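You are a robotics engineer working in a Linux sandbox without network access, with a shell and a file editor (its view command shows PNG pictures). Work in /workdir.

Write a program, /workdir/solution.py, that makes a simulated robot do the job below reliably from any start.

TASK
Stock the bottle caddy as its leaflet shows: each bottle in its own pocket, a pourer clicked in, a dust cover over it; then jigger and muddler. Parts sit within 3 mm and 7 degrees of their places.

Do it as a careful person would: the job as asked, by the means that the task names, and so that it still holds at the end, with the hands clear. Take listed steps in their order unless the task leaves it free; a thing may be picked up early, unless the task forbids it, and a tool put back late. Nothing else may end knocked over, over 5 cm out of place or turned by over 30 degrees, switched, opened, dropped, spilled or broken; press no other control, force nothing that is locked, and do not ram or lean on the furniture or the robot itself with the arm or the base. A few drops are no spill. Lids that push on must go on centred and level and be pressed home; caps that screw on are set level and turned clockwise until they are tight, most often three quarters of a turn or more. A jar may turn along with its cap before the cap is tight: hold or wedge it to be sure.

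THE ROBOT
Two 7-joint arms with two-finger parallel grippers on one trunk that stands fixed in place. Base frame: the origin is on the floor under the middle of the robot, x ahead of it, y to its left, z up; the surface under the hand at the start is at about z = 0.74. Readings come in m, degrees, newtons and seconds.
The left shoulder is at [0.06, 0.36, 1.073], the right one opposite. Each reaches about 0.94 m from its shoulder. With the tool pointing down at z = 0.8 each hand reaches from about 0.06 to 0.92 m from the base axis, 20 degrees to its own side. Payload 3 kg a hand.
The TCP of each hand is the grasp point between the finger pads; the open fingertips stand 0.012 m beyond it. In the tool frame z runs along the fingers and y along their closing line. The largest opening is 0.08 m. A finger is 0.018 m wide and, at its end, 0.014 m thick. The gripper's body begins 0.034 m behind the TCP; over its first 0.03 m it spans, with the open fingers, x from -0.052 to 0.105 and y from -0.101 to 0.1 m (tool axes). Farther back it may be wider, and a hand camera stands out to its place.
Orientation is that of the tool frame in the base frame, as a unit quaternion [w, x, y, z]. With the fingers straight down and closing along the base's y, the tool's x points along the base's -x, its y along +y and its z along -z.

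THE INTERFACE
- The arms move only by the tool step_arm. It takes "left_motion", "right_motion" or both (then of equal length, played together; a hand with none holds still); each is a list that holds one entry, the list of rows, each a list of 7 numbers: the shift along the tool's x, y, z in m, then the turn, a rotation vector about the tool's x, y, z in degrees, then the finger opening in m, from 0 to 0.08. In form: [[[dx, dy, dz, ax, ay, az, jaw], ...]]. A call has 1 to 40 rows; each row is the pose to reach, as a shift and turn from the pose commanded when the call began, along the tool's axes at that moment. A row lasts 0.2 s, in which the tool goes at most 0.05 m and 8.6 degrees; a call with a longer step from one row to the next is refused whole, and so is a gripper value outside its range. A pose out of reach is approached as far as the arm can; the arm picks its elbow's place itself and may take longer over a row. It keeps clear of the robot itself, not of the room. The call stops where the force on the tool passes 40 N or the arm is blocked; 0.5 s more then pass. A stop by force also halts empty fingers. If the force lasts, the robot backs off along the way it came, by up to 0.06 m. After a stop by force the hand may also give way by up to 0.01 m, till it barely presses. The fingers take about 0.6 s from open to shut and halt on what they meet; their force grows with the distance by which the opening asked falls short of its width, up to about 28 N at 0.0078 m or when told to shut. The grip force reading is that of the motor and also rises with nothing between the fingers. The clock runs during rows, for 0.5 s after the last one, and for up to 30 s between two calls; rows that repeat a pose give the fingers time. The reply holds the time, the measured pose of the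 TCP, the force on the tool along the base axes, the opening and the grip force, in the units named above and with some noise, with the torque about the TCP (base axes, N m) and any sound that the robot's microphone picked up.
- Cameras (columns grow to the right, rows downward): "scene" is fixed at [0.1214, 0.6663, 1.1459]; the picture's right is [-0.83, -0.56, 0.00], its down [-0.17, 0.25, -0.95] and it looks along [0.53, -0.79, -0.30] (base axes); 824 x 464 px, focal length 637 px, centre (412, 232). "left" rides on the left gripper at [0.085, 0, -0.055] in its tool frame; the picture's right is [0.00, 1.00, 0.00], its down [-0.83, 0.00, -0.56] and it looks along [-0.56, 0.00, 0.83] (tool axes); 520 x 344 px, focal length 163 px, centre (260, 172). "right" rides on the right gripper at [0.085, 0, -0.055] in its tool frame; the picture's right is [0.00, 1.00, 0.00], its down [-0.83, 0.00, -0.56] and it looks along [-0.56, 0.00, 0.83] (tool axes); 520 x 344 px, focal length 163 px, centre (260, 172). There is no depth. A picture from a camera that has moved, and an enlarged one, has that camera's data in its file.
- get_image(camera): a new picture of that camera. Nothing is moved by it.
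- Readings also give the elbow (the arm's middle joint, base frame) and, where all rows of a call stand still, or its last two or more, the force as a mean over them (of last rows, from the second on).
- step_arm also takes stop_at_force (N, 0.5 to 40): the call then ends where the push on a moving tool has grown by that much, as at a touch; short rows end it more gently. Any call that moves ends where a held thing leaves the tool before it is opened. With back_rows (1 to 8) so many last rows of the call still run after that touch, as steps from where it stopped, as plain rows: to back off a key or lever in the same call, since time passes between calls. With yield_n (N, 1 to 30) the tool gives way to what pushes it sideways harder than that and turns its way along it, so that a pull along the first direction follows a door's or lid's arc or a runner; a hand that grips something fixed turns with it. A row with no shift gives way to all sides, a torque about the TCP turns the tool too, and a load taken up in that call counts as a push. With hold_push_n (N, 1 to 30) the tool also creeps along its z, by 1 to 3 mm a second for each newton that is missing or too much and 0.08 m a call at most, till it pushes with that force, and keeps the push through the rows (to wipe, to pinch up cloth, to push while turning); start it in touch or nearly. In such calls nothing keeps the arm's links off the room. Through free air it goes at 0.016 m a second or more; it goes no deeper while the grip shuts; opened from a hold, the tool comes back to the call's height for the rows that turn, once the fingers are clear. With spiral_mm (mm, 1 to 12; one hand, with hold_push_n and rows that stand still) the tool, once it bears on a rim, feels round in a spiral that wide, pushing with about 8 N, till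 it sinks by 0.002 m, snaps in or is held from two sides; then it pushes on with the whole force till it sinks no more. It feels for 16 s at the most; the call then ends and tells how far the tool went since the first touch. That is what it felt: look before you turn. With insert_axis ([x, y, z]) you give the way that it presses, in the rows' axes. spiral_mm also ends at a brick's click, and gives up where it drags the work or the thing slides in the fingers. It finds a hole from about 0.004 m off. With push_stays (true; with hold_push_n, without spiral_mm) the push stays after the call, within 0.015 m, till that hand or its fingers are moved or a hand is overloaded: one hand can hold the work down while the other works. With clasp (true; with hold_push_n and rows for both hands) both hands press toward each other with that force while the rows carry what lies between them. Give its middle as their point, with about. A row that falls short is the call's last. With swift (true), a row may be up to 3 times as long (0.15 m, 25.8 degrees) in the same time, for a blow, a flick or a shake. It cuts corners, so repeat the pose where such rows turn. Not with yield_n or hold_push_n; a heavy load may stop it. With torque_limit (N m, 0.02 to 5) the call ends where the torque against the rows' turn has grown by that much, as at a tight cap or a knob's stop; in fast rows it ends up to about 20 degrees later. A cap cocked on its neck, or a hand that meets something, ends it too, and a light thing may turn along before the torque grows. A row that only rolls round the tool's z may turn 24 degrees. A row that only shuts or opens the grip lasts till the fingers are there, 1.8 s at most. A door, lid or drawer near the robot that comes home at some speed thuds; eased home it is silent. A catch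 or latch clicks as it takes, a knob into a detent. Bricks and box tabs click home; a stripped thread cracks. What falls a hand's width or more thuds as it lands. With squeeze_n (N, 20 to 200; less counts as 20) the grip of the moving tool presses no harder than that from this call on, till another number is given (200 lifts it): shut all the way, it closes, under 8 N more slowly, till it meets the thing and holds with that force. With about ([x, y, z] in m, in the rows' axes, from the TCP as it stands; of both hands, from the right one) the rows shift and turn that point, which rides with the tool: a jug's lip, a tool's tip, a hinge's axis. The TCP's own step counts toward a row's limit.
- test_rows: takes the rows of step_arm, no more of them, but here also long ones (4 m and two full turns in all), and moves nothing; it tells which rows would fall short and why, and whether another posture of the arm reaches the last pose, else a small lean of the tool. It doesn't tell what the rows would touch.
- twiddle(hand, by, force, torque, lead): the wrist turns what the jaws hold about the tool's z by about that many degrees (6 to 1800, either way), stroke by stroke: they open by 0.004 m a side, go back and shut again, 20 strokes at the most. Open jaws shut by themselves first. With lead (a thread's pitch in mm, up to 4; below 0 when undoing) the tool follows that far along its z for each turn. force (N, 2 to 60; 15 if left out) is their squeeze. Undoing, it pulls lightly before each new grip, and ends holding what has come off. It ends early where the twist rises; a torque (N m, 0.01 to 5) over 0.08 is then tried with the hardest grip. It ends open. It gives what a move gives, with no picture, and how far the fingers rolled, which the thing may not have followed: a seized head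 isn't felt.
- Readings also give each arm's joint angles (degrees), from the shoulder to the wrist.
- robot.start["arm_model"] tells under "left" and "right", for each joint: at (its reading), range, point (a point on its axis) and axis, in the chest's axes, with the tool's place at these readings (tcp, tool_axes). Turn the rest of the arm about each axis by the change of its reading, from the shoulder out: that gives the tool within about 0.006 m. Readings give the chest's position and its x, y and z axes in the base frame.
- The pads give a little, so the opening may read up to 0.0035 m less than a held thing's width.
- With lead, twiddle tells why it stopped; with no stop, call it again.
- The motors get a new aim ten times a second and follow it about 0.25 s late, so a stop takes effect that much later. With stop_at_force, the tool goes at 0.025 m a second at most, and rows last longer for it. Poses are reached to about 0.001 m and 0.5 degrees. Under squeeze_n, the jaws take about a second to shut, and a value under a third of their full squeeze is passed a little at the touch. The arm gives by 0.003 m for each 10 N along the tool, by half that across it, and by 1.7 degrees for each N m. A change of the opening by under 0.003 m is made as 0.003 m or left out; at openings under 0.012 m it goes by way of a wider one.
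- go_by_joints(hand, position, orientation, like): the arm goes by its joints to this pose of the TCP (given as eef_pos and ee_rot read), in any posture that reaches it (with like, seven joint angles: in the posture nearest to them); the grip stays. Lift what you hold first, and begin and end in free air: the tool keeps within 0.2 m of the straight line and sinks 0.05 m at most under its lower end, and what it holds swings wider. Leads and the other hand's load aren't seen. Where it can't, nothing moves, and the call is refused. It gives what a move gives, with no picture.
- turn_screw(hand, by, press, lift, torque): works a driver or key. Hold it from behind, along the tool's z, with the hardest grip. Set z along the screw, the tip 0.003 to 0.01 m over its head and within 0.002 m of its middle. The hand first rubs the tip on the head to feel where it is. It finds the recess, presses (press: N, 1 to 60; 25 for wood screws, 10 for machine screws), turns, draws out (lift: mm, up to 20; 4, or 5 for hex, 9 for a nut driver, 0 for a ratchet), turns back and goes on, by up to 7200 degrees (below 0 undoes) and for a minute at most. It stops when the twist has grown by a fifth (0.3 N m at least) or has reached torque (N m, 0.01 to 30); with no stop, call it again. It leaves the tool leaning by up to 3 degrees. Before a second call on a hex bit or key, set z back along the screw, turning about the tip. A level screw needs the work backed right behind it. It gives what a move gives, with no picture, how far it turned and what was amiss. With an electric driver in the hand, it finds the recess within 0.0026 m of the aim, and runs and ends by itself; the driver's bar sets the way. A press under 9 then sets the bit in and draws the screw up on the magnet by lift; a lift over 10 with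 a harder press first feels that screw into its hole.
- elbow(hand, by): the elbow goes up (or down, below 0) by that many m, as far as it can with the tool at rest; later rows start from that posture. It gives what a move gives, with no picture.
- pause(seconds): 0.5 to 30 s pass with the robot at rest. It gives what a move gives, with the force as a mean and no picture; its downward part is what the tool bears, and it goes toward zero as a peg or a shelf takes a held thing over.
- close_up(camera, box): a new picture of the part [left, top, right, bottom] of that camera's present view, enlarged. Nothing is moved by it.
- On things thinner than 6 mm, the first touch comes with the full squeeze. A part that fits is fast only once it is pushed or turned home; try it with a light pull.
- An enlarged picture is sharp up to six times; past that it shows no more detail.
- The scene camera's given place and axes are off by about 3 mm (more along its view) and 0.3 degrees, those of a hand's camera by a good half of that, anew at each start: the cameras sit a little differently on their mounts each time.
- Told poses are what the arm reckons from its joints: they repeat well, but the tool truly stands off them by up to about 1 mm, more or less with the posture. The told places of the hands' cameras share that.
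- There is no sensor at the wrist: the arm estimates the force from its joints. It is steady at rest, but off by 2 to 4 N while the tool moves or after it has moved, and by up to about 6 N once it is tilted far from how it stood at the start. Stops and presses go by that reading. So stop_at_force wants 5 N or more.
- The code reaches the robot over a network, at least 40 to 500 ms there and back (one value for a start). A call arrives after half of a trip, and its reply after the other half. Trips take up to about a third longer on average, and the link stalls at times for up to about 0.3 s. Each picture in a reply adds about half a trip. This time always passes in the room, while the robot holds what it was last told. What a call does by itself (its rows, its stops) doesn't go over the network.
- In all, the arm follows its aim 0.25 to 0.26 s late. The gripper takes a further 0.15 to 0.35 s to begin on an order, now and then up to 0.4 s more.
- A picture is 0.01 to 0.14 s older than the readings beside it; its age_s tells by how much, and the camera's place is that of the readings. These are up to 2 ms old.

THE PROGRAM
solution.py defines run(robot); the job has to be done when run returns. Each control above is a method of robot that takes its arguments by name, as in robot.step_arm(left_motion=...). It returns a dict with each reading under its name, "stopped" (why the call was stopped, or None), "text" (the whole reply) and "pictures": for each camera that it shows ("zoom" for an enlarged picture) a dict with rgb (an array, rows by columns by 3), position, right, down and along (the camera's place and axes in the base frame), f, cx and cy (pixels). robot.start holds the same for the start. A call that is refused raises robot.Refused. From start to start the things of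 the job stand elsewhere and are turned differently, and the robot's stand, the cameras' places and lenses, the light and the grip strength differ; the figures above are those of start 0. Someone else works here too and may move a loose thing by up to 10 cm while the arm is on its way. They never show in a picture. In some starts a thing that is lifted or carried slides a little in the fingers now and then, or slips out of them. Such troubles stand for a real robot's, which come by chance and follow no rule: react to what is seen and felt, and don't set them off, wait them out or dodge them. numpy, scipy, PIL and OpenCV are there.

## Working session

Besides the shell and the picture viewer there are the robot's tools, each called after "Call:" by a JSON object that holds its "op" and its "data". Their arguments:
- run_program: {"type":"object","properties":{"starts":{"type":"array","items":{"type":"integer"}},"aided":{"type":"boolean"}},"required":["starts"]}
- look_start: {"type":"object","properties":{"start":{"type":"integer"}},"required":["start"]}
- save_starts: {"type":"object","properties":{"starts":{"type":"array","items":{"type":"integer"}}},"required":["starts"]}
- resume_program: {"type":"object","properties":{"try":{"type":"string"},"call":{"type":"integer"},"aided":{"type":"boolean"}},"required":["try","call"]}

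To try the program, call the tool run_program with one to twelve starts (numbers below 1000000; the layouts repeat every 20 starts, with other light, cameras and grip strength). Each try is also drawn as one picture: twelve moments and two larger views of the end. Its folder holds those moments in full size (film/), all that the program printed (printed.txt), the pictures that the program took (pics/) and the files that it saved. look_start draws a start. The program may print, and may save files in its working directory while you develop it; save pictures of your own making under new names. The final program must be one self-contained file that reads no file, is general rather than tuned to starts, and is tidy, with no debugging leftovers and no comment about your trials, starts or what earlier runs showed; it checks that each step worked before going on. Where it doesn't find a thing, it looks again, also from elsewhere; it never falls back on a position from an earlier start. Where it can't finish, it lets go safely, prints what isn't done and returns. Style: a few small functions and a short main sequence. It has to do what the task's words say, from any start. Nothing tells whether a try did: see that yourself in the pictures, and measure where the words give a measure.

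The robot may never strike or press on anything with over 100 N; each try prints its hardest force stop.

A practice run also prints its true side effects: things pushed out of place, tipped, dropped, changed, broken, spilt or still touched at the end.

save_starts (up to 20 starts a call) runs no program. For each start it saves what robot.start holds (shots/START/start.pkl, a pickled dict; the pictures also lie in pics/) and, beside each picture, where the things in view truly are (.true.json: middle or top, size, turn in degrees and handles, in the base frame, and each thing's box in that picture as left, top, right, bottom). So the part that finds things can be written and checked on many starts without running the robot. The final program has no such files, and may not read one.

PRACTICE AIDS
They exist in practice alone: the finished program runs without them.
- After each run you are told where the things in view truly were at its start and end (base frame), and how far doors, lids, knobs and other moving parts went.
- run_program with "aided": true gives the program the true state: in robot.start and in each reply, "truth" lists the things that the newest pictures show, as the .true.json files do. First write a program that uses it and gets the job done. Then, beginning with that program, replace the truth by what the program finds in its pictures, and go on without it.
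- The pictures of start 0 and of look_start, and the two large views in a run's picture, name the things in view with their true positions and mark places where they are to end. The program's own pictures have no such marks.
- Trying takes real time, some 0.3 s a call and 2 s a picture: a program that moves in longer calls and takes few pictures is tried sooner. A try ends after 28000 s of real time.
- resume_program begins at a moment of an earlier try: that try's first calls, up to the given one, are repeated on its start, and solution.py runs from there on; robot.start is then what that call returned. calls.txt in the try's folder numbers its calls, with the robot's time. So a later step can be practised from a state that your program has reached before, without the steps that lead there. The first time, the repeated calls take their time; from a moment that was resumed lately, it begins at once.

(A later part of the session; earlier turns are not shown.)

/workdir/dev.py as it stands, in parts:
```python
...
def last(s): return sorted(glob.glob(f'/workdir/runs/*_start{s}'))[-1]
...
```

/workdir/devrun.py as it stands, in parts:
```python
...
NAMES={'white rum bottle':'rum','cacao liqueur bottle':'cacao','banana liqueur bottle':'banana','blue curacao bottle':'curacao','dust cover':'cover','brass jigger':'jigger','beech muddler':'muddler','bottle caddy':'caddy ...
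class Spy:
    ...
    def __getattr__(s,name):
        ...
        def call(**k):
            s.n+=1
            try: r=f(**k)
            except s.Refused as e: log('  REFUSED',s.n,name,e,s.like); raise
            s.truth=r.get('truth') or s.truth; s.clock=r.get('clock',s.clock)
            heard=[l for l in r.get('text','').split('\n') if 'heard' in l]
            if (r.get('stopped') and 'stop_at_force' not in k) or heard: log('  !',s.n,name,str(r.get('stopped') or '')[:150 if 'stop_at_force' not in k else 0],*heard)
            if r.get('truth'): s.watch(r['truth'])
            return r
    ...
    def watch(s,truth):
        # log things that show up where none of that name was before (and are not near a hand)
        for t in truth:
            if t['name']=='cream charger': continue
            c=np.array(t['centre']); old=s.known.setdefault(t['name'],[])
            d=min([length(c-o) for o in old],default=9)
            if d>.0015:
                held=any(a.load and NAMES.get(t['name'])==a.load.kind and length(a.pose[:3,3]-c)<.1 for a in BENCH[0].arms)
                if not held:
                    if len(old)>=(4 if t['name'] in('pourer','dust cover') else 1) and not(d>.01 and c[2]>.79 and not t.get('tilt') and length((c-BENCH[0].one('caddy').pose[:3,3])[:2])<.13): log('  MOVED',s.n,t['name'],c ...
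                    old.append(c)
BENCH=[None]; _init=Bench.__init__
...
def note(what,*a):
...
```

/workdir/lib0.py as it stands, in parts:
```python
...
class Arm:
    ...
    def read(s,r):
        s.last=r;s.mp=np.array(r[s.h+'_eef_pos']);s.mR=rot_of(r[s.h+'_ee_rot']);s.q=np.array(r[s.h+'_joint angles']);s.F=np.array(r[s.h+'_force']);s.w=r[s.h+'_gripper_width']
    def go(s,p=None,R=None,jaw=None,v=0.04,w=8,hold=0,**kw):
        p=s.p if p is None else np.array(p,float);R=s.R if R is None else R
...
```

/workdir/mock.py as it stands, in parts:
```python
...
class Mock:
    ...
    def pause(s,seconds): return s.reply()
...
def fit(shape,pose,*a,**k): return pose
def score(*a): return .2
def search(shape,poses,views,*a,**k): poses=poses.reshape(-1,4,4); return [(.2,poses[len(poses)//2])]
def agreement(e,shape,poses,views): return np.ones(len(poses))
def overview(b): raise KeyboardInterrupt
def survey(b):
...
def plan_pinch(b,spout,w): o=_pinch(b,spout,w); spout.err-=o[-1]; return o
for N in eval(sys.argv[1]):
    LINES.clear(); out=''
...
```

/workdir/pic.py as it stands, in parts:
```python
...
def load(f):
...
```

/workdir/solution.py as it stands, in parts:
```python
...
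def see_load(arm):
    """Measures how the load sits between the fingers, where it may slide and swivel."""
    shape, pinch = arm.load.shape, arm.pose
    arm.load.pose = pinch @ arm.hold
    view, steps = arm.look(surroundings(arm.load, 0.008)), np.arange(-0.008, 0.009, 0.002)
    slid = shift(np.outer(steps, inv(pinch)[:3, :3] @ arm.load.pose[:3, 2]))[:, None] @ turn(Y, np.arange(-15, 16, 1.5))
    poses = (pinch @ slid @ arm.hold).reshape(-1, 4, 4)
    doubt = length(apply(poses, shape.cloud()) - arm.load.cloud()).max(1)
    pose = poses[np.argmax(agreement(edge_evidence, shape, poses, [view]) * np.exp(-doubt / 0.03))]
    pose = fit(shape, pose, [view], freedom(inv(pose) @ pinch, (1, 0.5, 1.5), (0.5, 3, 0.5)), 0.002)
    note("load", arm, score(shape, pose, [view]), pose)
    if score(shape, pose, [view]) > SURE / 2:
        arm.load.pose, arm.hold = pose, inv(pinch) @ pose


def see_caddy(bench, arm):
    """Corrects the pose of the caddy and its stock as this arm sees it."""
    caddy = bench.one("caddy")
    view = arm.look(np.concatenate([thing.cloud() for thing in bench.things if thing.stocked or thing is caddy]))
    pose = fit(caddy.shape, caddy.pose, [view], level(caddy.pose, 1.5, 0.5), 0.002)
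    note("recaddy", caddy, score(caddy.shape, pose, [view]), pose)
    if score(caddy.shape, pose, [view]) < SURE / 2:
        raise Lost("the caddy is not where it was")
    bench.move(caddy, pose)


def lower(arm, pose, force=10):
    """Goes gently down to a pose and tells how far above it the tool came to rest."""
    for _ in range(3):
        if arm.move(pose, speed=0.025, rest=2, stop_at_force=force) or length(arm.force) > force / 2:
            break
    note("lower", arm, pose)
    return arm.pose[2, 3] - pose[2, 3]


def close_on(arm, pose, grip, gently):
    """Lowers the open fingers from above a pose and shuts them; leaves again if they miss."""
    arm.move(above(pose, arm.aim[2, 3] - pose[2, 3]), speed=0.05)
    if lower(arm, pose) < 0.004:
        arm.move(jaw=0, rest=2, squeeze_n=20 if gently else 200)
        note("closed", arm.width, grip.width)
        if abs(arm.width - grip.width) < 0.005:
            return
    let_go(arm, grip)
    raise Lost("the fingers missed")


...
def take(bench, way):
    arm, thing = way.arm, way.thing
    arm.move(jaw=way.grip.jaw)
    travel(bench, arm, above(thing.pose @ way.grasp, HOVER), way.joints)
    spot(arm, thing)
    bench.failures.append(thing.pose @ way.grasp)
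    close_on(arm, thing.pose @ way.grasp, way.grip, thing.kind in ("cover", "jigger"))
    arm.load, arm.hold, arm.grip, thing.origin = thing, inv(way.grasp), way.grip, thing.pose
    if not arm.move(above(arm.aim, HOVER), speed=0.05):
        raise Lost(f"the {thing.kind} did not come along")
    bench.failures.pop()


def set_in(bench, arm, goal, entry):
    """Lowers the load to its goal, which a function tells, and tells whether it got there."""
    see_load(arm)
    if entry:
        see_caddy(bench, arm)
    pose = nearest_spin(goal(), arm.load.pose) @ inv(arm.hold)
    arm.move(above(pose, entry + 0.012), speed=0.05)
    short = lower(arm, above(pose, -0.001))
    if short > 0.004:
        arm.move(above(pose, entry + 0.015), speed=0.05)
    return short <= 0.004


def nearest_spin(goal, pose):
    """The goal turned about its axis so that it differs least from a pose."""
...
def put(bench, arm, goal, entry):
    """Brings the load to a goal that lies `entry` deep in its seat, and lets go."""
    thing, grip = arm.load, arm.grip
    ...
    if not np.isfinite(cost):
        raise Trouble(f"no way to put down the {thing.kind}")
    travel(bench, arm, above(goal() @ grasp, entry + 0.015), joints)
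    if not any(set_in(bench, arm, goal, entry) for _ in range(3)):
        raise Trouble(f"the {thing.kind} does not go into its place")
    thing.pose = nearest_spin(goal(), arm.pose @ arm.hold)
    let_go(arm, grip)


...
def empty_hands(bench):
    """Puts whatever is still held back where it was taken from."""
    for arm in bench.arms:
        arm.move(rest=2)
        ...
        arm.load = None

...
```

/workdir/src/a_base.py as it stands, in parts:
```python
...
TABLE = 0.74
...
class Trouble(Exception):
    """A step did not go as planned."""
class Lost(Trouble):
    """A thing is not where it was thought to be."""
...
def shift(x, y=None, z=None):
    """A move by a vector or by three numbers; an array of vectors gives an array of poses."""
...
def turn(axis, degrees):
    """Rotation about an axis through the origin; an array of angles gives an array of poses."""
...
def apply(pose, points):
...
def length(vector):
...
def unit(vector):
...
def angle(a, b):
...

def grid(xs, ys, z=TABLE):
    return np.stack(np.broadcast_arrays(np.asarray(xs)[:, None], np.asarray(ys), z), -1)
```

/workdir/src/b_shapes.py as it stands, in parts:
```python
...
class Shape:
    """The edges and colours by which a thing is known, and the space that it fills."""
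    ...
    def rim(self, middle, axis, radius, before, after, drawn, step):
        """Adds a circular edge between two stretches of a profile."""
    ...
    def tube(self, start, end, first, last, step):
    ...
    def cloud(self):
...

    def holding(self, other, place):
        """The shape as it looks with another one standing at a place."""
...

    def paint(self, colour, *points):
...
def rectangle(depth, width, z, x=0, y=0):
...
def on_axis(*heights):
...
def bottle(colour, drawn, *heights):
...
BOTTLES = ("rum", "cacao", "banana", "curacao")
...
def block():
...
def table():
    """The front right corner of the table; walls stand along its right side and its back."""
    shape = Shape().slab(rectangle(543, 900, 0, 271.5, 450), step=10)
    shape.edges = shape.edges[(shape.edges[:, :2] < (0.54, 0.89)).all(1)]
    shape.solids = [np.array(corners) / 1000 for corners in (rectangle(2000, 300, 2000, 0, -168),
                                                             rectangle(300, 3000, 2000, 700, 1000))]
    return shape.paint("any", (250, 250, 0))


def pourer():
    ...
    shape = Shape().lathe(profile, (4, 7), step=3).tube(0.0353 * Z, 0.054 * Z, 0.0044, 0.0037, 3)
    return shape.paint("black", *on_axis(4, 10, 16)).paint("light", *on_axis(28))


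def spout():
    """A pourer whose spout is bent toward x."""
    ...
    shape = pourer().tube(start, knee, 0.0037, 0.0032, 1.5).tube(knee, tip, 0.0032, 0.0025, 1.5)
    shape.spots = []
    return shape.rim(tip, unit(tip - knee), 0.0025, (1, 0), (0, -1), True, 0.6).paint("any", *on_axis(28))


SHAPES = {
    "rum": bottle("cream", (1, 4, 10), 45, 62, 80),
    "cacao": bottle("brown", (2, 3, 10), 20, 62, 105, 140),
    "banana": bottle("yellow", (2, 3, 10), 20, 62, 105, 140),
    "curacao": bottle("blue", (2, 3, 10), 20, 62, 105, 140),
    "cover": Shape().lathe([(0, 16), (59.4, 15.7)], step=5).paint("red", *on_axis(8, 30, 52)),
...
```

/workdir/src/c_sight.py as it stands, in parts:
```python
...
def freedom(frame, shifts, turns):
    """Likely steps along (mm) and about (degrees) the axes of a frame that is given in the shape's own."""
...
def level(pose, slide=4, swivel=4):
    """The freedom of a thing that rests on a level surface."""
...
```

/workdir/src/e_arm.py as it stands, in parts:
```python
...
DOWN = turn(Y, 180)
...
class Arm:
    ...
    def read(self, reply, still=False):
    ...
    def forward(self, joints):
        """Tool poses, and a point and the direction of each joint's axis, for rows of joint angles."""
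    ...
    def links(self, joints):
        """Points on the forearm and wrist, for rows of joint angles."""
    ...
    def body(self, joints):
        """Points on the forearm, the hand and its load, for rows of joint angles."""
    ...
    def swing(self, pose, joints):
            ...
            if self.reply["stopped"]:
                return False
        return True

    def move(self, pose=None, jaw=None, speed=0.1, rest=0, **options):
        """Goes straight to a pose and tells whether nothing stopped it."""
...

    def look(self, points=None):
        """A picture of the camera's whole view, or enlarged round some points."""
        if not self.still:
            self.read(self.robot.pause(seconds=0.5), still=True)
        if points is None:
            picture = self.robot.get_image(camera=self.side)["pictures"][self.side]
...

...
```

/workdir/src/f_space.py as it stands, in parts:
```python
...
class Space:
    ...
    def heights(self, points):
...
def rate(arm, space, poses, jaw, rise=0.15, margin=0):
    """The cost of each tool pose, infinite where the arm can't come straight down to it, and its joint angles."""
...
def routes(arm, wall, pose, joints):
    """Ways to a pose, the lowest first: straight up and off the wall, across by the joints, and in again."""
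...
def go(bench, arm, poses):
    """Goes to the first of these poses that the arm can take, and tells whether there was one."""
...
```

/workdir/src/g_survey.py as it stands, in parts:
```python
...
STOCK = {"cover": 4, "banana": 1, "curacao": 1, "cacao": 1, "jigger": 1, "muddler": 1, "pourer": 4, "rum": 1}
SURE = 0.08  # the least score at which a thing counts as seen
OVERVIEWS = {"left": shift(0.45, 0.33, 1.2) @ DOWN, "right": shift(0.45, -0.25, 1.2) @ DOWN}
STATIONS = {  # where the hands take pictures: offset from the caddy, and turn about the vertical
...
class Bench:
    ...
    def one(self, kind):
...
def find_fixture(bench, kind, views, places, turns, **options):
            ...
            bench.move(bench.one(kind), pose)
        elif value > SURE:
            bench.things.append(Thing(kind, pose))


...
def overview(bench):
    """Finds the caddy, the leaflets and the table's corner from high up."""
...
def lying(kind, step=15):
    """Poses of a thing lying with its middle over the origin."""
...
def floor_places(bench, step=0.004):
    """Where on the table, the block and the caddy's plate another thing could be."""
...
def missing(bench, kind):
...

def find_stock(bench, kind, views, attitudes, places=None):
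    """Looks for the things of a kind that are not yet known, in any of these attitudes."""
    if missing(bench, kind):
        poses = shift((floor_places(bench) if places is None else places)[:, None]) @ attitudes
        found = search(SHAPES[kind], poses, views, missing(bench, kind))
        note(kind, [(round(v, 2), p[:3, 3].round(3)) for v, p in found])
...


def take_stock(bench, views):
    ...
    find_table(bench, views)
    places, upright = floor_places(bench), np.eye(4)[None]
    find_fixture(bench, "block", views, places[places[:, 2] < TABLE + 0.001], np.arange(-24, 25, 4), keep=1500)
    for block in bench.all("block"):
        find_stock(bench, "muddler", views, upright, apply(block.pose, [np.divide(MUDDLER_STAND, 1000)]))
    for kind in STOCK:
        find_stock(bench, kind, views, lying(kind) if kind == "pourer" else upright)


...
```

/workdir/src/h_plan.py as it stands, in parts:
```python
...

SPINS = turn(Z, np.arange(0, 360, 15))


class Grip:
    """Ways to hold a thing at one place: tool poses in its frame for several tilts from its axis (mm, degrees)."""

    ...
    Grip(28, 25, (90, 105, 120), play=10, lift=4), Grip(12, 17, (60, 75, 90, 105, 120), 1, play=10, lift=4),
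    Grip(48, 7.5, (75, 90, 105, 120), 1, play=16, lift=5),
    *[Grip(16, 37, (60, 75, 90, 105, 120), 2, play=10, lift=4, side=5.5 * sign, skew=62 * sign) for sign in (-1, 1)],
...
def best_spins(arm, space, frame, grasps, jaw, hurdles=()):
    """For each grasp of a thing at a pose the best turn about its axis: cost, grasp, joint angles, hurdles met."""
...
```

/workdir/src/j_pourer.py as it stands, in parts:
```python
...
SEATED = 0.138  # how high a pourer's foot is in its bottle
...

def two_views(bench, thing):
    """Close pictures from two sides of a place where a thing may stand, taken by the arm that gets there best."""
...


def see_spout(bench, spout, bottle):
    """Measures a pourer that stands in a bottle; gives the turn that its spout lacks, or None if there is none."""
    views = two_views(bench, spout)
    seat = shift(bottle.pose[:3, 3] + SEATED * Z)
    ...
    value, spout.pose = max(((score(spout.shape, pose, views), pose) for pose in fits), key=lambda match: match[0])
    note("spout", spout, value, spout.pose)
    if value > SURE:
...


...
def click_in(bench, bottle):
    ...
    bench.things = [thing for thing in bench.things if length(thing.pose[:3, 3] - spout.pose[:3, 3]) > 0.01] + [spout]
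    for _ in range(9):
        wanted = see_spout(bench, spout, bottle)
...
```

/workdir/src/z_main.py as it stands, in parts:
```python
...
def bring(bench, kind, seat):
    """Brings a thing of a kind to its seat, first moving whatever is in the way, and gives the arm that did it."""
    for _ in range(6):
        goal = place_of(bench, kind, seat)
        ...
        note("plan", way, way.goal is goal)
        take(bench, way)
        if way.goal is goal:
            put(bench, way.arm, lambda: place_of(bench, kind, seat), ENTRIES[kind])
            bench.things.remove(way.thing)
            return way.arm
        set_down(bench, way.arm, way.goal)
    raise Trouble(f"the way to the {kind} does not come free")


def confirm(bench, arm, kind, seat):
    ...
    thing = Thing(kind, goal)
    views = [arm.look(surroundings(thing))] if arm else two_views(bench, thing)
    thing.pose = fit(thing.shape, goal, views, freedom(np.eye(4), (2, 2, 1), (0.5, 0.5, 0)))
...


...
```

View /workdir/v/a.png

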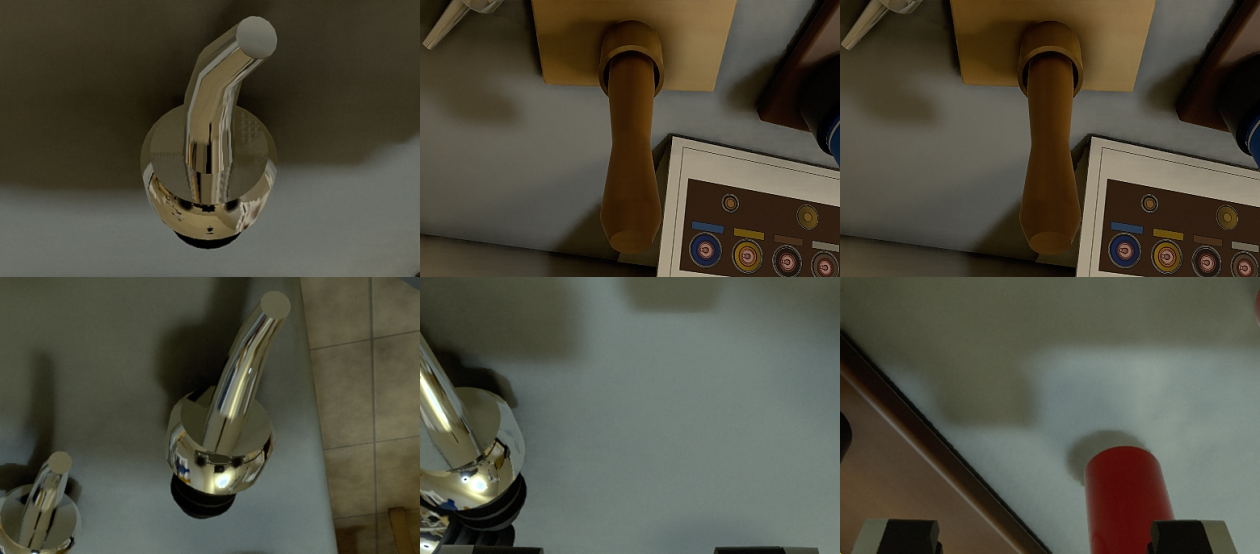

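```bash
cd /workdir && python3 - <<'EOF'
p='src/b_shapes.py'; s=open(p).read()
s=s.replace('''    def holding(self''','''    def turned(self, spin):
        """The shape turned about its axis."""
        turned = copy.copy(self)
        turned.edges, turned.limbs = (np.c_[apply(spin, rows[:, :count].reshape(-1, 3)).reshape(-1, count), rows[:, count:]]
                                      for rows, count in ((self.edges, 12), (self.limbs, 6)))
        return turned

    def holding(self''')
s=s.replace('''    return shape.paint("black", *on_axis(4, 10, 16))''','''    shape.solids += Shape().tube(0.054 * Z, 0.074 * Z, 0.004, 0.01, 3).solids
    return shape.paint("black", *on_axis(4, 10, 16))''')
s=s.replace('''    shape.spots = []
    return shape.rim(tip, unit(tip - knee), 0.0025, (1, 0), (0, -1), True, 0.6).paint("any", *on_axis(28))''','''    return shape.rim(tip, unit(tip - knee), 0.0025, (1, 0), (0, -1), True, 0.6)''')
s=s.replace('''"""The front right corner of the table; walls stand along its right side and its back."""''','''"""The front right corner of the table. Walls stand at its right and back; its left part belongs to another job."""''')
s=s.replace('''    shape.solids = [np.array(corners) / 1000 for corners in (rectangle(2000, 300, 2000, 0, -168),
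                                                             rectangle(300, 3000, 2000, 700, 1000))]''','''    shape.solids = np.array([rectangle(2000, 300, 2000, 0, -168), rectangle(300, 3000, 2000, 700, 1000),
                             rectangle(500, 200, 80, 280, 935), rectangle(500, 700, 260, 280, 1380)]) / 1000''')
open(p,'w').write(s)

p='src/c_sight.py'; s=open(p).read()
s=s.replace('''def search(shape''','''def likeness(shape, pose, views):
    """Like the score, but by the outline alone: close up, the hand's shadow changes colours."""
    return agreement(edge_evidence, shape, pose[None], views)[0]


def best_fit(shape, poses, views, freedom):
    """Fits a shape from each of some poses, and gives the best likeness and its pose."""
    fits = [fit(shape, pose, views, freedom, 0.002) for pose in poses]
    return max(((likeness(shape, pose, views), pose) for pose in fits), key=lambda match: match[0])


def likeliest(shape, poses, views, count=3):
    """The few poses at which the outline matches best."""
    poses = poses.reshape(-1, 4, 4)
    return poses[np.argsort(-agreement(edge_evidence, shape, poses, views))[:count]]


def search(shape''')
open(p,'w').write(s)

p='src/g_survey.py'; s=open(p).read()
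s=s.replace('''SURE = 0.08  # the least score at which a thing counts as seen
''','''SURE, ALIKE = 0.08, 0.12  # the least score and the least likeness at which a thing counts as seen
''')
s=s.replace('''def find_stock(bench, kind, views, attitudes, places=None):
    """Looks for the things of a kind that are not yet known, in any of these attitudes."""
    if missing(bench, kind):
        poses = shift((floor_places(bench) if places is None else places)[:, None]) @ attitudes
''','''def find_stock(bench, kind, views, places, fallen=False):
    """Looks at some places for the things of a kind that are not yet known."""
    if missing(bench, kind) and len(places):
        poses = shift(places[:, None]) @ (lying(kind) if fallen or kind == "pourer" else np.eye(4))
''')
s=s.replace('''    places, upright = floor_places(bench), np.eye(4)[None]
''','''    places = floor_places(bench)
''').replace("views, upright, apply(block.pose","views, apply(block.pose").replace('''find_stock(bench, kind, views, lying(kind) if kind == "pourer" else upright)''','''find_stock(bench, kind, views, floor_places(bench))''')
s+='''

def two_views(bench, points, height):
    """Close pictures of some points from two sides, taken from a height above them by the arm that gets there best."""
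    top = shift(*points.mean(0)[:2], points[:, 2].max() + height)
    poses = (top @ SPINS[:, None] @ turn(Y, [0, -30]) @ DOWN).reshape(-1, 4, 4)
    alike, pairs = 4 * (poses[:, :3, 1] @ poses[:, :3, 1].T) ** 2, []
    for arm in bench.arms:
        costs, joints = rate(arm, bench.space(arm), poses, arm.width, rise=0.03, margin=-1)
        firsts = costs + abs(joints - arm.joints).max(1) / 100
        costs = firsts[:, None] + costs + alike + abs(joints[:, None] - joints).max(2) / 100
        pair = list(np.unravel_index(np.argmin(costs), costs.shape))
        pairs.append((costs.min(), arm, poses[pair], joints[pair]))
    cost, arm, poses, joints = min(pairs, key=lambda pair: pair[0])
    if not np.isfinite(cost):
        raise Trouble("no way to have a close look")
    views = []
    for pose, posture in zip(poses, joints):
        travel(bench, arm, pose, posture)
        views.append(arm.look(points))
    return views


def seek(bench, thing):
    """Looks for a thing round the place where it no longer is."""
    middle = thing.cloud().mean(0)
    bench.things.remove(thing)
    views = two_views(bench, apply(shift(*middle[:2], TABLE), np.array(rectangle(280, 280, 30)) / 1000), 0.22)
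    places = floor_places(bench)
    find_stock(bench, thing.kind, views, places[length((places - middle)[:, :2]) < 0.13])
    if missing(bench, thing.kind):
        raise Lost(f"the {thing.kind} is gone")
'''
open(p,'w').write(s)

p='src/h_plan.py'; s=open(p).read()
s=s.replace("SPINS = turn(Z, np.arange(0, 360, 15))\n\n\n","")
s=s.replace("Grip(48, 7.5, (75, 90, 105, 120), 1, play=16, lift=5)","Grip(46, 8, (75, 90, 105, 120), 8, play=16, lift=5)")
open(p,'w').write(s)
p='src/a_base.py'; s=open(p).read()
s=s.replace('''def grid(xs''','''def nearest_spin(pose, other):
    """A pose turned about its z so that it differs least from another."""
    local = inv(pose) @ other
    return pose @ turn(Z, np.degrees(np.arctan2(local[1, 0] - local[0, 1], local[0, 0] + local[1, 1])))


def above(pose, height):
    return shift(height * Z) @ pose


def grid(xs''')
s=s.rstrip('\n')+'\n\n\nSPINS = turn(Z, np.arange(0, 360, 15))\n'+'\n'
open(p,'w').write(s)

p='src/j_pourer.py'; s=open(p).read()
s=s.replace(s[s.index('def two_views'):s.index('def see_spout')],'')
old=s[s.index('    views = two_views(bench, spout)'):s.index('    note("spout"')]
s=s.replace(old,'''    views, seat = two_views(bench, surroundings(spout), 0.04), shift(bottle.pose[:3, 3] + SEATED * Z)
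    value, spout.pose = best_fit(spout.shape, seat @ SPINS[::2], views, freedom(np.eye(4), (1, 1, 2), (0, 0, 15)))
''').replace("if value > SURE:","if value > ALIKE:")
open(p,'w').write(s)

p='src/z_main.py'; s=open(p).read()
s=s.replace('''        take(bench, way)
        if way.goal is goal:''','''        if not take(bench, way):
            seek(bench, way.thing)
        elif way.goal is goal:''').replace('''            return way.arm
        set_down(bench, way.arm, way.goal)''','''            return way.arm
        else:
            set_down(bench, way.arm, way.goal)''').replace("for _ in range(6):","for _ in range(9):")
old=s[s.index('    views = [arm.look(surroundings(thing))]'):s.index('        return False\n    thing.pose, thing.stocked')]
s=s.replace(old,'''    views = [arm.look(surroundings(thing))] if arm else two_views(bench, surroundings(thing), 0.06)
    value, thing.pose = best_fit(thing.shape, [goal], views, freedom(np.eye(4), (2, 2, 1), (0.5, 0.5, 0)))
    note("spot", thing, value, thing.pose)
    if value < ALIKE or length(thing.cloud() - apply(goal, thing.shape.cloud())).max() > 0.004:
''')
open(p,'w').write(s)
EOF
cat > src/i_handle.py <<'EOF'

# ---------------------------------------------------------------- taking a thing and putting it down

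HOVER = 0.045
ENTRIES = {**dict.fromkeys(BOTTLES, 0.032), "pourer": 0.011, "cover": 0.052, "jigger": 0.008, "muddler": 0.034}


def surroundings(thing, margin=0.01):
    return (thing.cloud()[:, None] + margin * np.array([X, Y, -X, -Y])).reshape(-1, 3)


def locate(thing, view):
    """The likeness, pose and shape of a thing that rests within a centimetre of its supposed place."""
    shape, steps, pivot = SHAPES[thing.kind], np.arange(-0.01, 0.011, 0.002), shift(thing.cloud().mean(0))
    turns = turn(Z, [0] if angle(thing.pose[:3, 2], Z) < 45 else np.arange(-16, 17, 4))
    poses = shift(grid(steps, steps, 0).reshape(-1, 1, 3)) @ pivot @ turns @ inv(pivot) @ thing.pose
    value, pose = best_fit(shape, likeliest(shape, poses, [view]), [view], level(thing.pose))
    if thing.kind != "pourer":
        return value, pose, shape
    play = freedom(shift(0.027 * Z), (1, 1, 2), (3, 3, 15))
    value, rolled = best_fit(SHAPES["spout"], pose @ SPINS[::2], [view], play)
    pose = nearest_spin(rolled, pose)
    return value, pose, SHAPES["spout"].turned(inv(pose) @ rolled)


def spot(arm, thing):
    """Looks closely at a thing, corrects its pose and tells whether it is there."""
    value, pose, shape = locate(thing, arm.look(surroundings(thing, 0.015)))
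    note("spot", thing, value, pose)
    if value > ALIKE:
        thing.pose, thing.shape = pose, shape
    return value > ALIKE


def see_load(arm):
    """Measures how the load sits between the fingers, where it may slide and swivel."""
    shape, pinch = arm.load.shape, arm.pose
    arm.load.pose = pinch @ arm.hold
    view = arm.look(surroundings(arm.load))
    slides = shift(np.outer(np.arange(-0.008, 0.009, 0.002), arm.hold[:3, 2]))
    poses = (pinch @ slides[:, None] @ turn(Y, np.arange(-15, 16, 1.5)) @ arm.hold).reshape(-1, 4, 4)
    play = freedom(inv(arm.hold), (1, 0.5, 1.5), (0.5, 3, 0.5))
    value, pose = best_fit(shape, [arm.load.pose, *likeliest(shape, poses, [view], 2)], [view], play)
    note("load", arm, value, pose)
    if value > ALIKE / 2:
        arm.load.pose, arm.hold = pose, inv(pinch) @ pose


def see_caddy(bench, arm):
    """Corrects the pose of the caddy and its stock as this arm sees it."""
    caddy = bench.one("caddy")
    view = arm.look(np.concatenate([thing.cloud() for thing in bench.things if thing.stocked or thing is caddy]))
    value, pose = best_fit(caddy.shape, [caddy.pose], [view], level(caddy.pose, 1.5, 0.5))
    note("recaddy", caddy, value, pose)
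    if value < ALIKE / 2:
        raise Lost("the caddy is not where it was")
    bench.move(caddy, pose)


def lower(arm, pose):
    """Goes gently down to a pose and tells how far above it the tool came to rest."""
    for _ in range(3):
        if arm.move(pose, speed=0.025, rest=2, stop_at_force=10) or length(arm.force) > 5:
            break
    note("lower", arm, pose)
    return arm.pose[2, 3] - pose[2, 3]


def close_on(arm, pose, grip, gently):
    """Lowers the open fingers from above a pose and shuts them; leaves again if they miss."""
    arm.move(above(pose, arm.aim[2, 3] - pose[2, 3]), speed=0.05)
    if lower(arm, pose) < 0.004:
        arm.move(jaw=0, rest=2, squeeze_n=20 if gently else 200)
        note("closed", arm.width, grip.width)
        if abs(arm.width - grip.width) < 0.005:
            return
    let_go(arm, grip)
    raise Lost("the fingers missed")


def let_go(arm, grip):
    arm.move(jaw=grip.jaw, rest=2)
    arm.load = None
    arm.move(above(arm.aim, HOVER), speed=0.05)


def take(bench, way):
    """Takes a thing as planned, and tells whether it was there."""
    arm, thing = way.arm, way.thing
    arm.move(jaw=way.grip.jaw)
    travel(bench, arm, above(thing.pose @ way.grasp, HOVER), way.joints)
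    if not spot(arm, thing):
        return False
    bench.failures.append(thing.pose @ way.grasp)
    close_on(arm, thing.pose @ way.grasp, way.grip, thing.kind in ("cover", "jigger"))
    arm.load, arm.hold, arm.grip, thing.origin = thing, inv(way.grasp), way.grip, thing.pose
    if not arm.move(above(arm.aim, HOVER), speed=0.05):
        raise Lost(f"the {thing.kind} did not come along")
    bench.failures.pop()
    return True


def set_in(bench, arm, goal, entry):
    """Lowers the load to its goal, which a function tells, and tells whether it got there."""
    see_load(arm)
    if entry:
        see_caddy(bench, arm)
    pose = nearest_spin(goal(), arm.load.pose) @ inv(arm.hold)
    arm.move(above(pose, entry + 0.012), speed=0.05)
    short = lower(arm, above(pose, -0.001))
    if short > 0.004:
        arm.move(above(pose, entry + 0.015), speed=0.05)
    return short <= 0.004


def put(bench, arm, goal, entry):
    """Brings the load to a goal that lies `entry` deep in its seat, and lets go."""
    thing, grip = arm.load, arm.grip
    (cost,), (grasp,), (joints,), _ = best_spins(arm, bench.space(arm, thing), goal(), inv(arm.hold)[None], grip.jaw)
    if not np.isfinite(cost):
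        raise Trouble(f"no way to put down the {thing.kind}")
    travel(bench, arm, above(goal() @ grasp, entry + 0.015), joints)
    if not any(set_in(bench, arm, goal, entry) for _ in range(3)):
        raise Trouble(f"the {thing.kind} does not go into its place")
    thing.pose = goal()
    let_go(arm, grip)


def set_down(bench, arm, pose):
    """Puts the load on the table and sees where it comes to rest."""
    thing = arm.load
    put(bench, arm, lambda: pose, 0)
    arm.wait(4 if thing.kind == "pourer" else 0.5)
    if not spot(arm, thing):
        seek(bench, thing)


def empty_hands(bench):
    """Puts whatever is still held back where it was taken from."""
    for arm in bench.arms:
        arm.wait(1)
        if arm.load and arm.width > arm.grip.width - 0.006:
            put(bench, arm, lambda: arm.load.origin, 0)
        arm.load = None
EOF
python3 - <<'EOF'
p='/workdir/src/i_handle.py'; s=open(p).read()
s=s.replace('''    thing.pose = goal()
    let_go''','''    thing.pose, thing.shape = goal(), SHAPES[thing.kind]
    let_go''')
open(p,'w').write(s)
p='/workdir/src/e_arm.py'; s=open(p).read()
s=s.replace("            self.read(self.robot.pause(seconds=0.5), still=True)\n","            self.wait(0.5)\n").replace('''    def look(self''','''    def wait(self, seconds):
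        self.read(self.robot.pause(seconds=seconds), still=True)

    def look(self''')
open(p,'w').write(s)
p='/workdir/devrun.py'; s=open(p).read()
s=s.replace("held=any(a.load and NAMES.get(t['name'])==a.load.kind and length(a.pose[:3,3]-c)<.1 for a in BENCH[0].arms)","held=any(a.load and NAMES.get(t['name'])==a.load.kind and length(np.array(s.last.get(a.side+'_eef_pos',a.pose[:3,3]))-c)<.1 for a in BENCH[0].arms)").replace("if r.get('truth'): s.watch","s.last=r\n            if r.get('truth'): s.watch")
s=s.replace("not(d>.01 and c[2]>.79 and not t.get('tilt') and","not(c[2]>.79 and t.get('tilt',0)<3 and")
s=s.replace("                if not held:","                if held and c[2]<.765: old.append(c)\n                if not held:")
open(p,'w').write(s)
p='/workdir/mock.py'; s=open(p).read()
s=s.replace("def score(*a): return .2","def score(*a): return .2\ndef likeness(*a): return .2\ndef likeliest(shape,poses,*a): poses=poses.reshape(-1,4,4); return poses[len(poses)//2][None]")
s=s.replace("def overview(b): raise","def empty_hands(b): raise")
s=s.replace("for N in eval(sys.argv[1]):","if 'HOOK' in os.environ: exec(open(os.environ['HOOK']).read())\nfor N in eval(sys.argv[1]):")
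open(p,'w').write(s)
EOF
cat > hook1.py <<'EOF'
_travel=travel
def travel(bench,arm,pose,joints):
    try: _travel(bench,arm,pose,joints)
    except Trouble:
        print('FAIL',arm.side,'from',arm.aim[:3,3].round(2),arm.joints.round(0),'to',pose[:3,3].round(2),joints.round(0),'tilt %.0f>%.0f'%(angle(arm.aim[:3,2],-Z),angle(pose[:3,2],-Z)),'wall %.2f'%bench.wall)
        space=bench.space(arm,arm.load); n=0
        for stops,postures in routes(arm,bench.wall,pose,joints):
            n+=1
            if n%5!=1: continue
            path=np.concatenate([np.linspace(a,b,3+int(abs(b-a).max()/1.5)) for a,b in zip(postures,postures[1:])])
            B=arm.body(path); H=space.heights(B); bw=arm.forward(path)[0][:,1,3]<bench.wall+.135
            bad=np.where(bw[:,None],H[...,0],H[...,-1])>B[...,2]; i=np.argmax(bad.sum(1)); j=np.flatnonzero(bad[i])
            nl=arm.links(path[:1]).shape[1]
            print('   h%.2f v%d worst@%d/%d n%d'%(stops[0][2,3],len(stops)-4,i,len(path),len(j)),'links' if j[0]<nl else 'hand',B[i,j].mean(0).round(2),'H%.2f'%H[i,j,-1].max())
        print('   routes',n); raise
EOF
HOOK=hook1.py timeout 500 python3 mock.py "[14,15,11,13,16,6]" | cut -c1-250
```

```text
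FAIL right from [ 0.3  -0.5   1.15] [-30. -53.   0. 151.   0.  82. -30.] to [0.67 0.02 0.93] [ 32.  43.  -0.  83.   0.  54. -43.] tilt 0>0 wall -0.70
   h1.15 v0 worst@61/70 n208 hand [ 0.75 -0.07  1.01] H2.76
   h1.15 v0 worst@56/66 n10 hand [ 0.78 -0.09  1.2 ] H2.76
   h1.15 v1 worst@65/72 n45 hand [ 0.76 -0.05  1.04] H2.76
   h1.15 v1 worst@59/69 n10 hand [ 0.78 -0.09  1.23] H2.76
   routes 18
14  ruR0 caL0 baR0 trouble 54 Trouble('no free way for the right arm')
FAIL left from [0.3  0.5  1.15] [-30. -53.   0. 151.   0.  82. -30.] to [ 0.44 -0.24  0.8 ] [ 63.  56.  -4.  78. -13.  52. -57.] tilt 0>15 wall -0.55
   h1.15 v0 worst@66/78 n151 hand [ 0.58 -0.17  0.92] H0.93
   h1.15 v0 worst@67/71 n12 links [ 0.34 -0.3   1.18] H1.42
   h1.15 v0 worst@67/71 n4 links [ 0.35 -0.32  1.32] H1.42
   h1.15 v1 worst@73/77 n11 links [ 0.34 -0.3   1.09] H1.42
   h1.15 v1 worst@70/74 n12 links [ 0.34 -0.3   1.24] H1.42
   h1.16 v1 worst@76/80 n4 links [ 0.35 -0.33  1.4 ] H1.42
   routes 26
15  ruL0 caR0 baR0 cuR0 poL5 trouble 100 Trouble('no free way for the left arm')
FAIL right from [ 0.56 -0.06  1.01] [  30.   10.    0.  116.   -0.   55. -149.] to [ 0.33 -0.42  0.8 ] [-13.  18.   0. 155.   3.  38.   1.] tilt 0>30 wall -0.55
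   h1.01 v0 worst@43/109 n107 hand [ 0.57 -0.23  0.92] H0.93
   h1.01 v0 worst@108/110 n12 hand [ 0.37 -0.53  1.04] H2.76
   h1.10 v0 worst@109/111 n12 hand [ 0.37 -0.53  1.19] H2.76
   h1.01 v1 worst@151/153 n12 hand [ 0.37 -0.53  0.89] H2.76
   h1.01 v1 worst@134/136 n12 hand [ 0.37 -0.53  1.04] H2.76
   h1.10 v1 worst@126/128 n12 hand [ 0.37 -0.53  1.19] H2.76
   routes 30
11  ruR0 caR0 baR0 cuR0 (jigw42)R3 poL2,r0,r0 (pouw25)R10 poR2,r15,r0 (pouw37)R12 trouble 287 Trouble('no free way for the right arm')
FAIL right from [0.63 0.17 0.83] [43. 61. -0. 59.  0. 60. 73.] to [ 0.46 -0.4   0.8 ] [-15.  22.  10. 148.  45.  16.  42.] tilt 0>15 wall -0.55
   h0.83 v0 worst@24/70 n679 links [ 0.72 -0.02  0.89] H0.99
   h0.95 v0 worst@22/72 n16 hand [ 0.7  -0.    0.97] H0.99
   h1.10 v0 worst@71/75 n2 links [ 0.46 -0.53  1.34] H2.76
   h0.83 v1 worst@0/142 n17 hand [0.63 0.17 0.82] H0.82
   h0.95 v1 worst@129/134 n2 links [ 0.46 -0.53  1.2 ] H2.76
   h1.10 v1 worst@137/142 n2 links [ 0.46 -0.53  1.35] H2.76
   routes 30
13  ruL0 caR0 baL1 cuR0 poR3,r0,l0 poR3,r15,r0 poR5,r0,r0 (covw32)R3 poR3 trouble 347 Trouble('no free way for the right arm')
FAIL right from [ 0.76 -0.39  0.8 ] [ -5.  49.   2.  84.   6.  51. -21.] to [ 0.44 -0.42  0.77] [-12.  21.   9. 150.  73.  11.  42.] tilt 7>15 wall -0.55
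   h0.80 v0 worst@37/54 n230 hand [ 0.58 -0.37  0.78] H0.82
   h0.92 v0 worst@77/79 n2 links [ 0.41 -0.53  1.16] H2.76
   h1.07 v0 worst@77/86 n2 links [ 0.44 -0.53  1.32] H2.76
   h1.22 v0 worst@85/87 n2 links [ 0.41 -0.53  1.46] H2.76
   h0.89 v1 worst@133/135 n2 links [ 0.41 -0.53  1.13] H2.76
   h1.04 v1 worst@139/141 n2 links [ 0.41 -0.53  1.28] H2.76
   h1.19 v1 worst@154/156 n2 links [ 0.41 -0.53  1.43] H2.76
   routes 32
16  ruL0 caR0 baR0 cuL1 (covw32)L3 poL3,r0,r0 (pouw37)R11 poL2,r0,r0 (pouw37)R11 poL2,r0,r0 (mudw22)R3 (pouw37)R13 trouble 422 Trouble('no free way for the right arm')
FAIL right from [0.36 0.13 0.83] [ 82.  38.  -9. 109. -57.  69. -36.] to [ 0.33 -0.42  0.8 ] [-15.  18.   1. 155.   5.  38.   2.] tilt 60>30 wall -0.55
   h0.83 v0 worst@34/72 n277 hand [ 0.51 -0.17  0.85] H0.93
   h0.95 v0 worst@69/73 n7 hand [ 0.36 -0.53  1.04] H2.76
   h1.10 v0 worst@70/74 n7 hand [ 0.36 -0.53  1.19] H2.76
   h0.83 v1 worst@118/123 n7 hand [ 0.37 -0.53  0.9 ] H2.76
   h0.95 v1 worst@94/98 n7 hand [ 0.36 -0.53  1.04] H2.76
   h1.10 v1 worst@87/91 n7 hand [ 0.36 -0.53  1.19] H2.76
   routes 30
6  ruR0 caR0 baR0 cuR0 (pouw25)R11 poL2,r30,r0 (covw32)R4 (pouw25)R11 trouble 218 Trouble('no free way for the right arm')
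```

```bash
cd /workdir; ls; wc -l src/*; cat build.sh
```

```text
build.sh
colstat.py
data.py
dev.py
devlog.py
devrun.py
hook1.py
lib0.py
mock.py
o1.txt
o2.txt
pic.py
pics
pourers.pkl
probe.py
refit.py
runs
sheet.py
shots
solution.py
src
start0
sum.py
t1.py
t10.py
t11.py
t12.py
t13.py
t14.py
t15.py
t16.py
t17.py
t18.py
t19.py
t2.py
t20.py
t3.py
t4.py
t5.py
t6.py
t7.py
t8.py
t9.py
v
   81 src/a_base.py
  199 src/b_shapes.py
  198 src/c_sight.py
  148 src/e_arm.py
  103 src/f_space.py
  180 src/g_survey.py
  123 src/h_plan.py
  144 src/i_handle.py
   71 src/j_pourer.py
   74 src/z_main.py
 1321 total
#!/bin/sh
# build.sh files... : modules + dev log + those files;  build.sh : the real program (note() lines stripped)
cd /workdir
if [ -n "$1" ]; then cat src/[a-z]_*.py devlog.py "$@" > solution.py
else cat src/[a-z]_*.py | python3 -c "
import re,sys
s=sys.stdin.read()
s=s.replace('def note(*words):\n    \"\"\"DEV\"\"\"\n\n\n','')
print(re.sub(r'(?m)^ +note\(.*\n','',s),end='')" > solution.py; fi
python3 -c "compile(open('solution.py').read(),'s','exec')"
```

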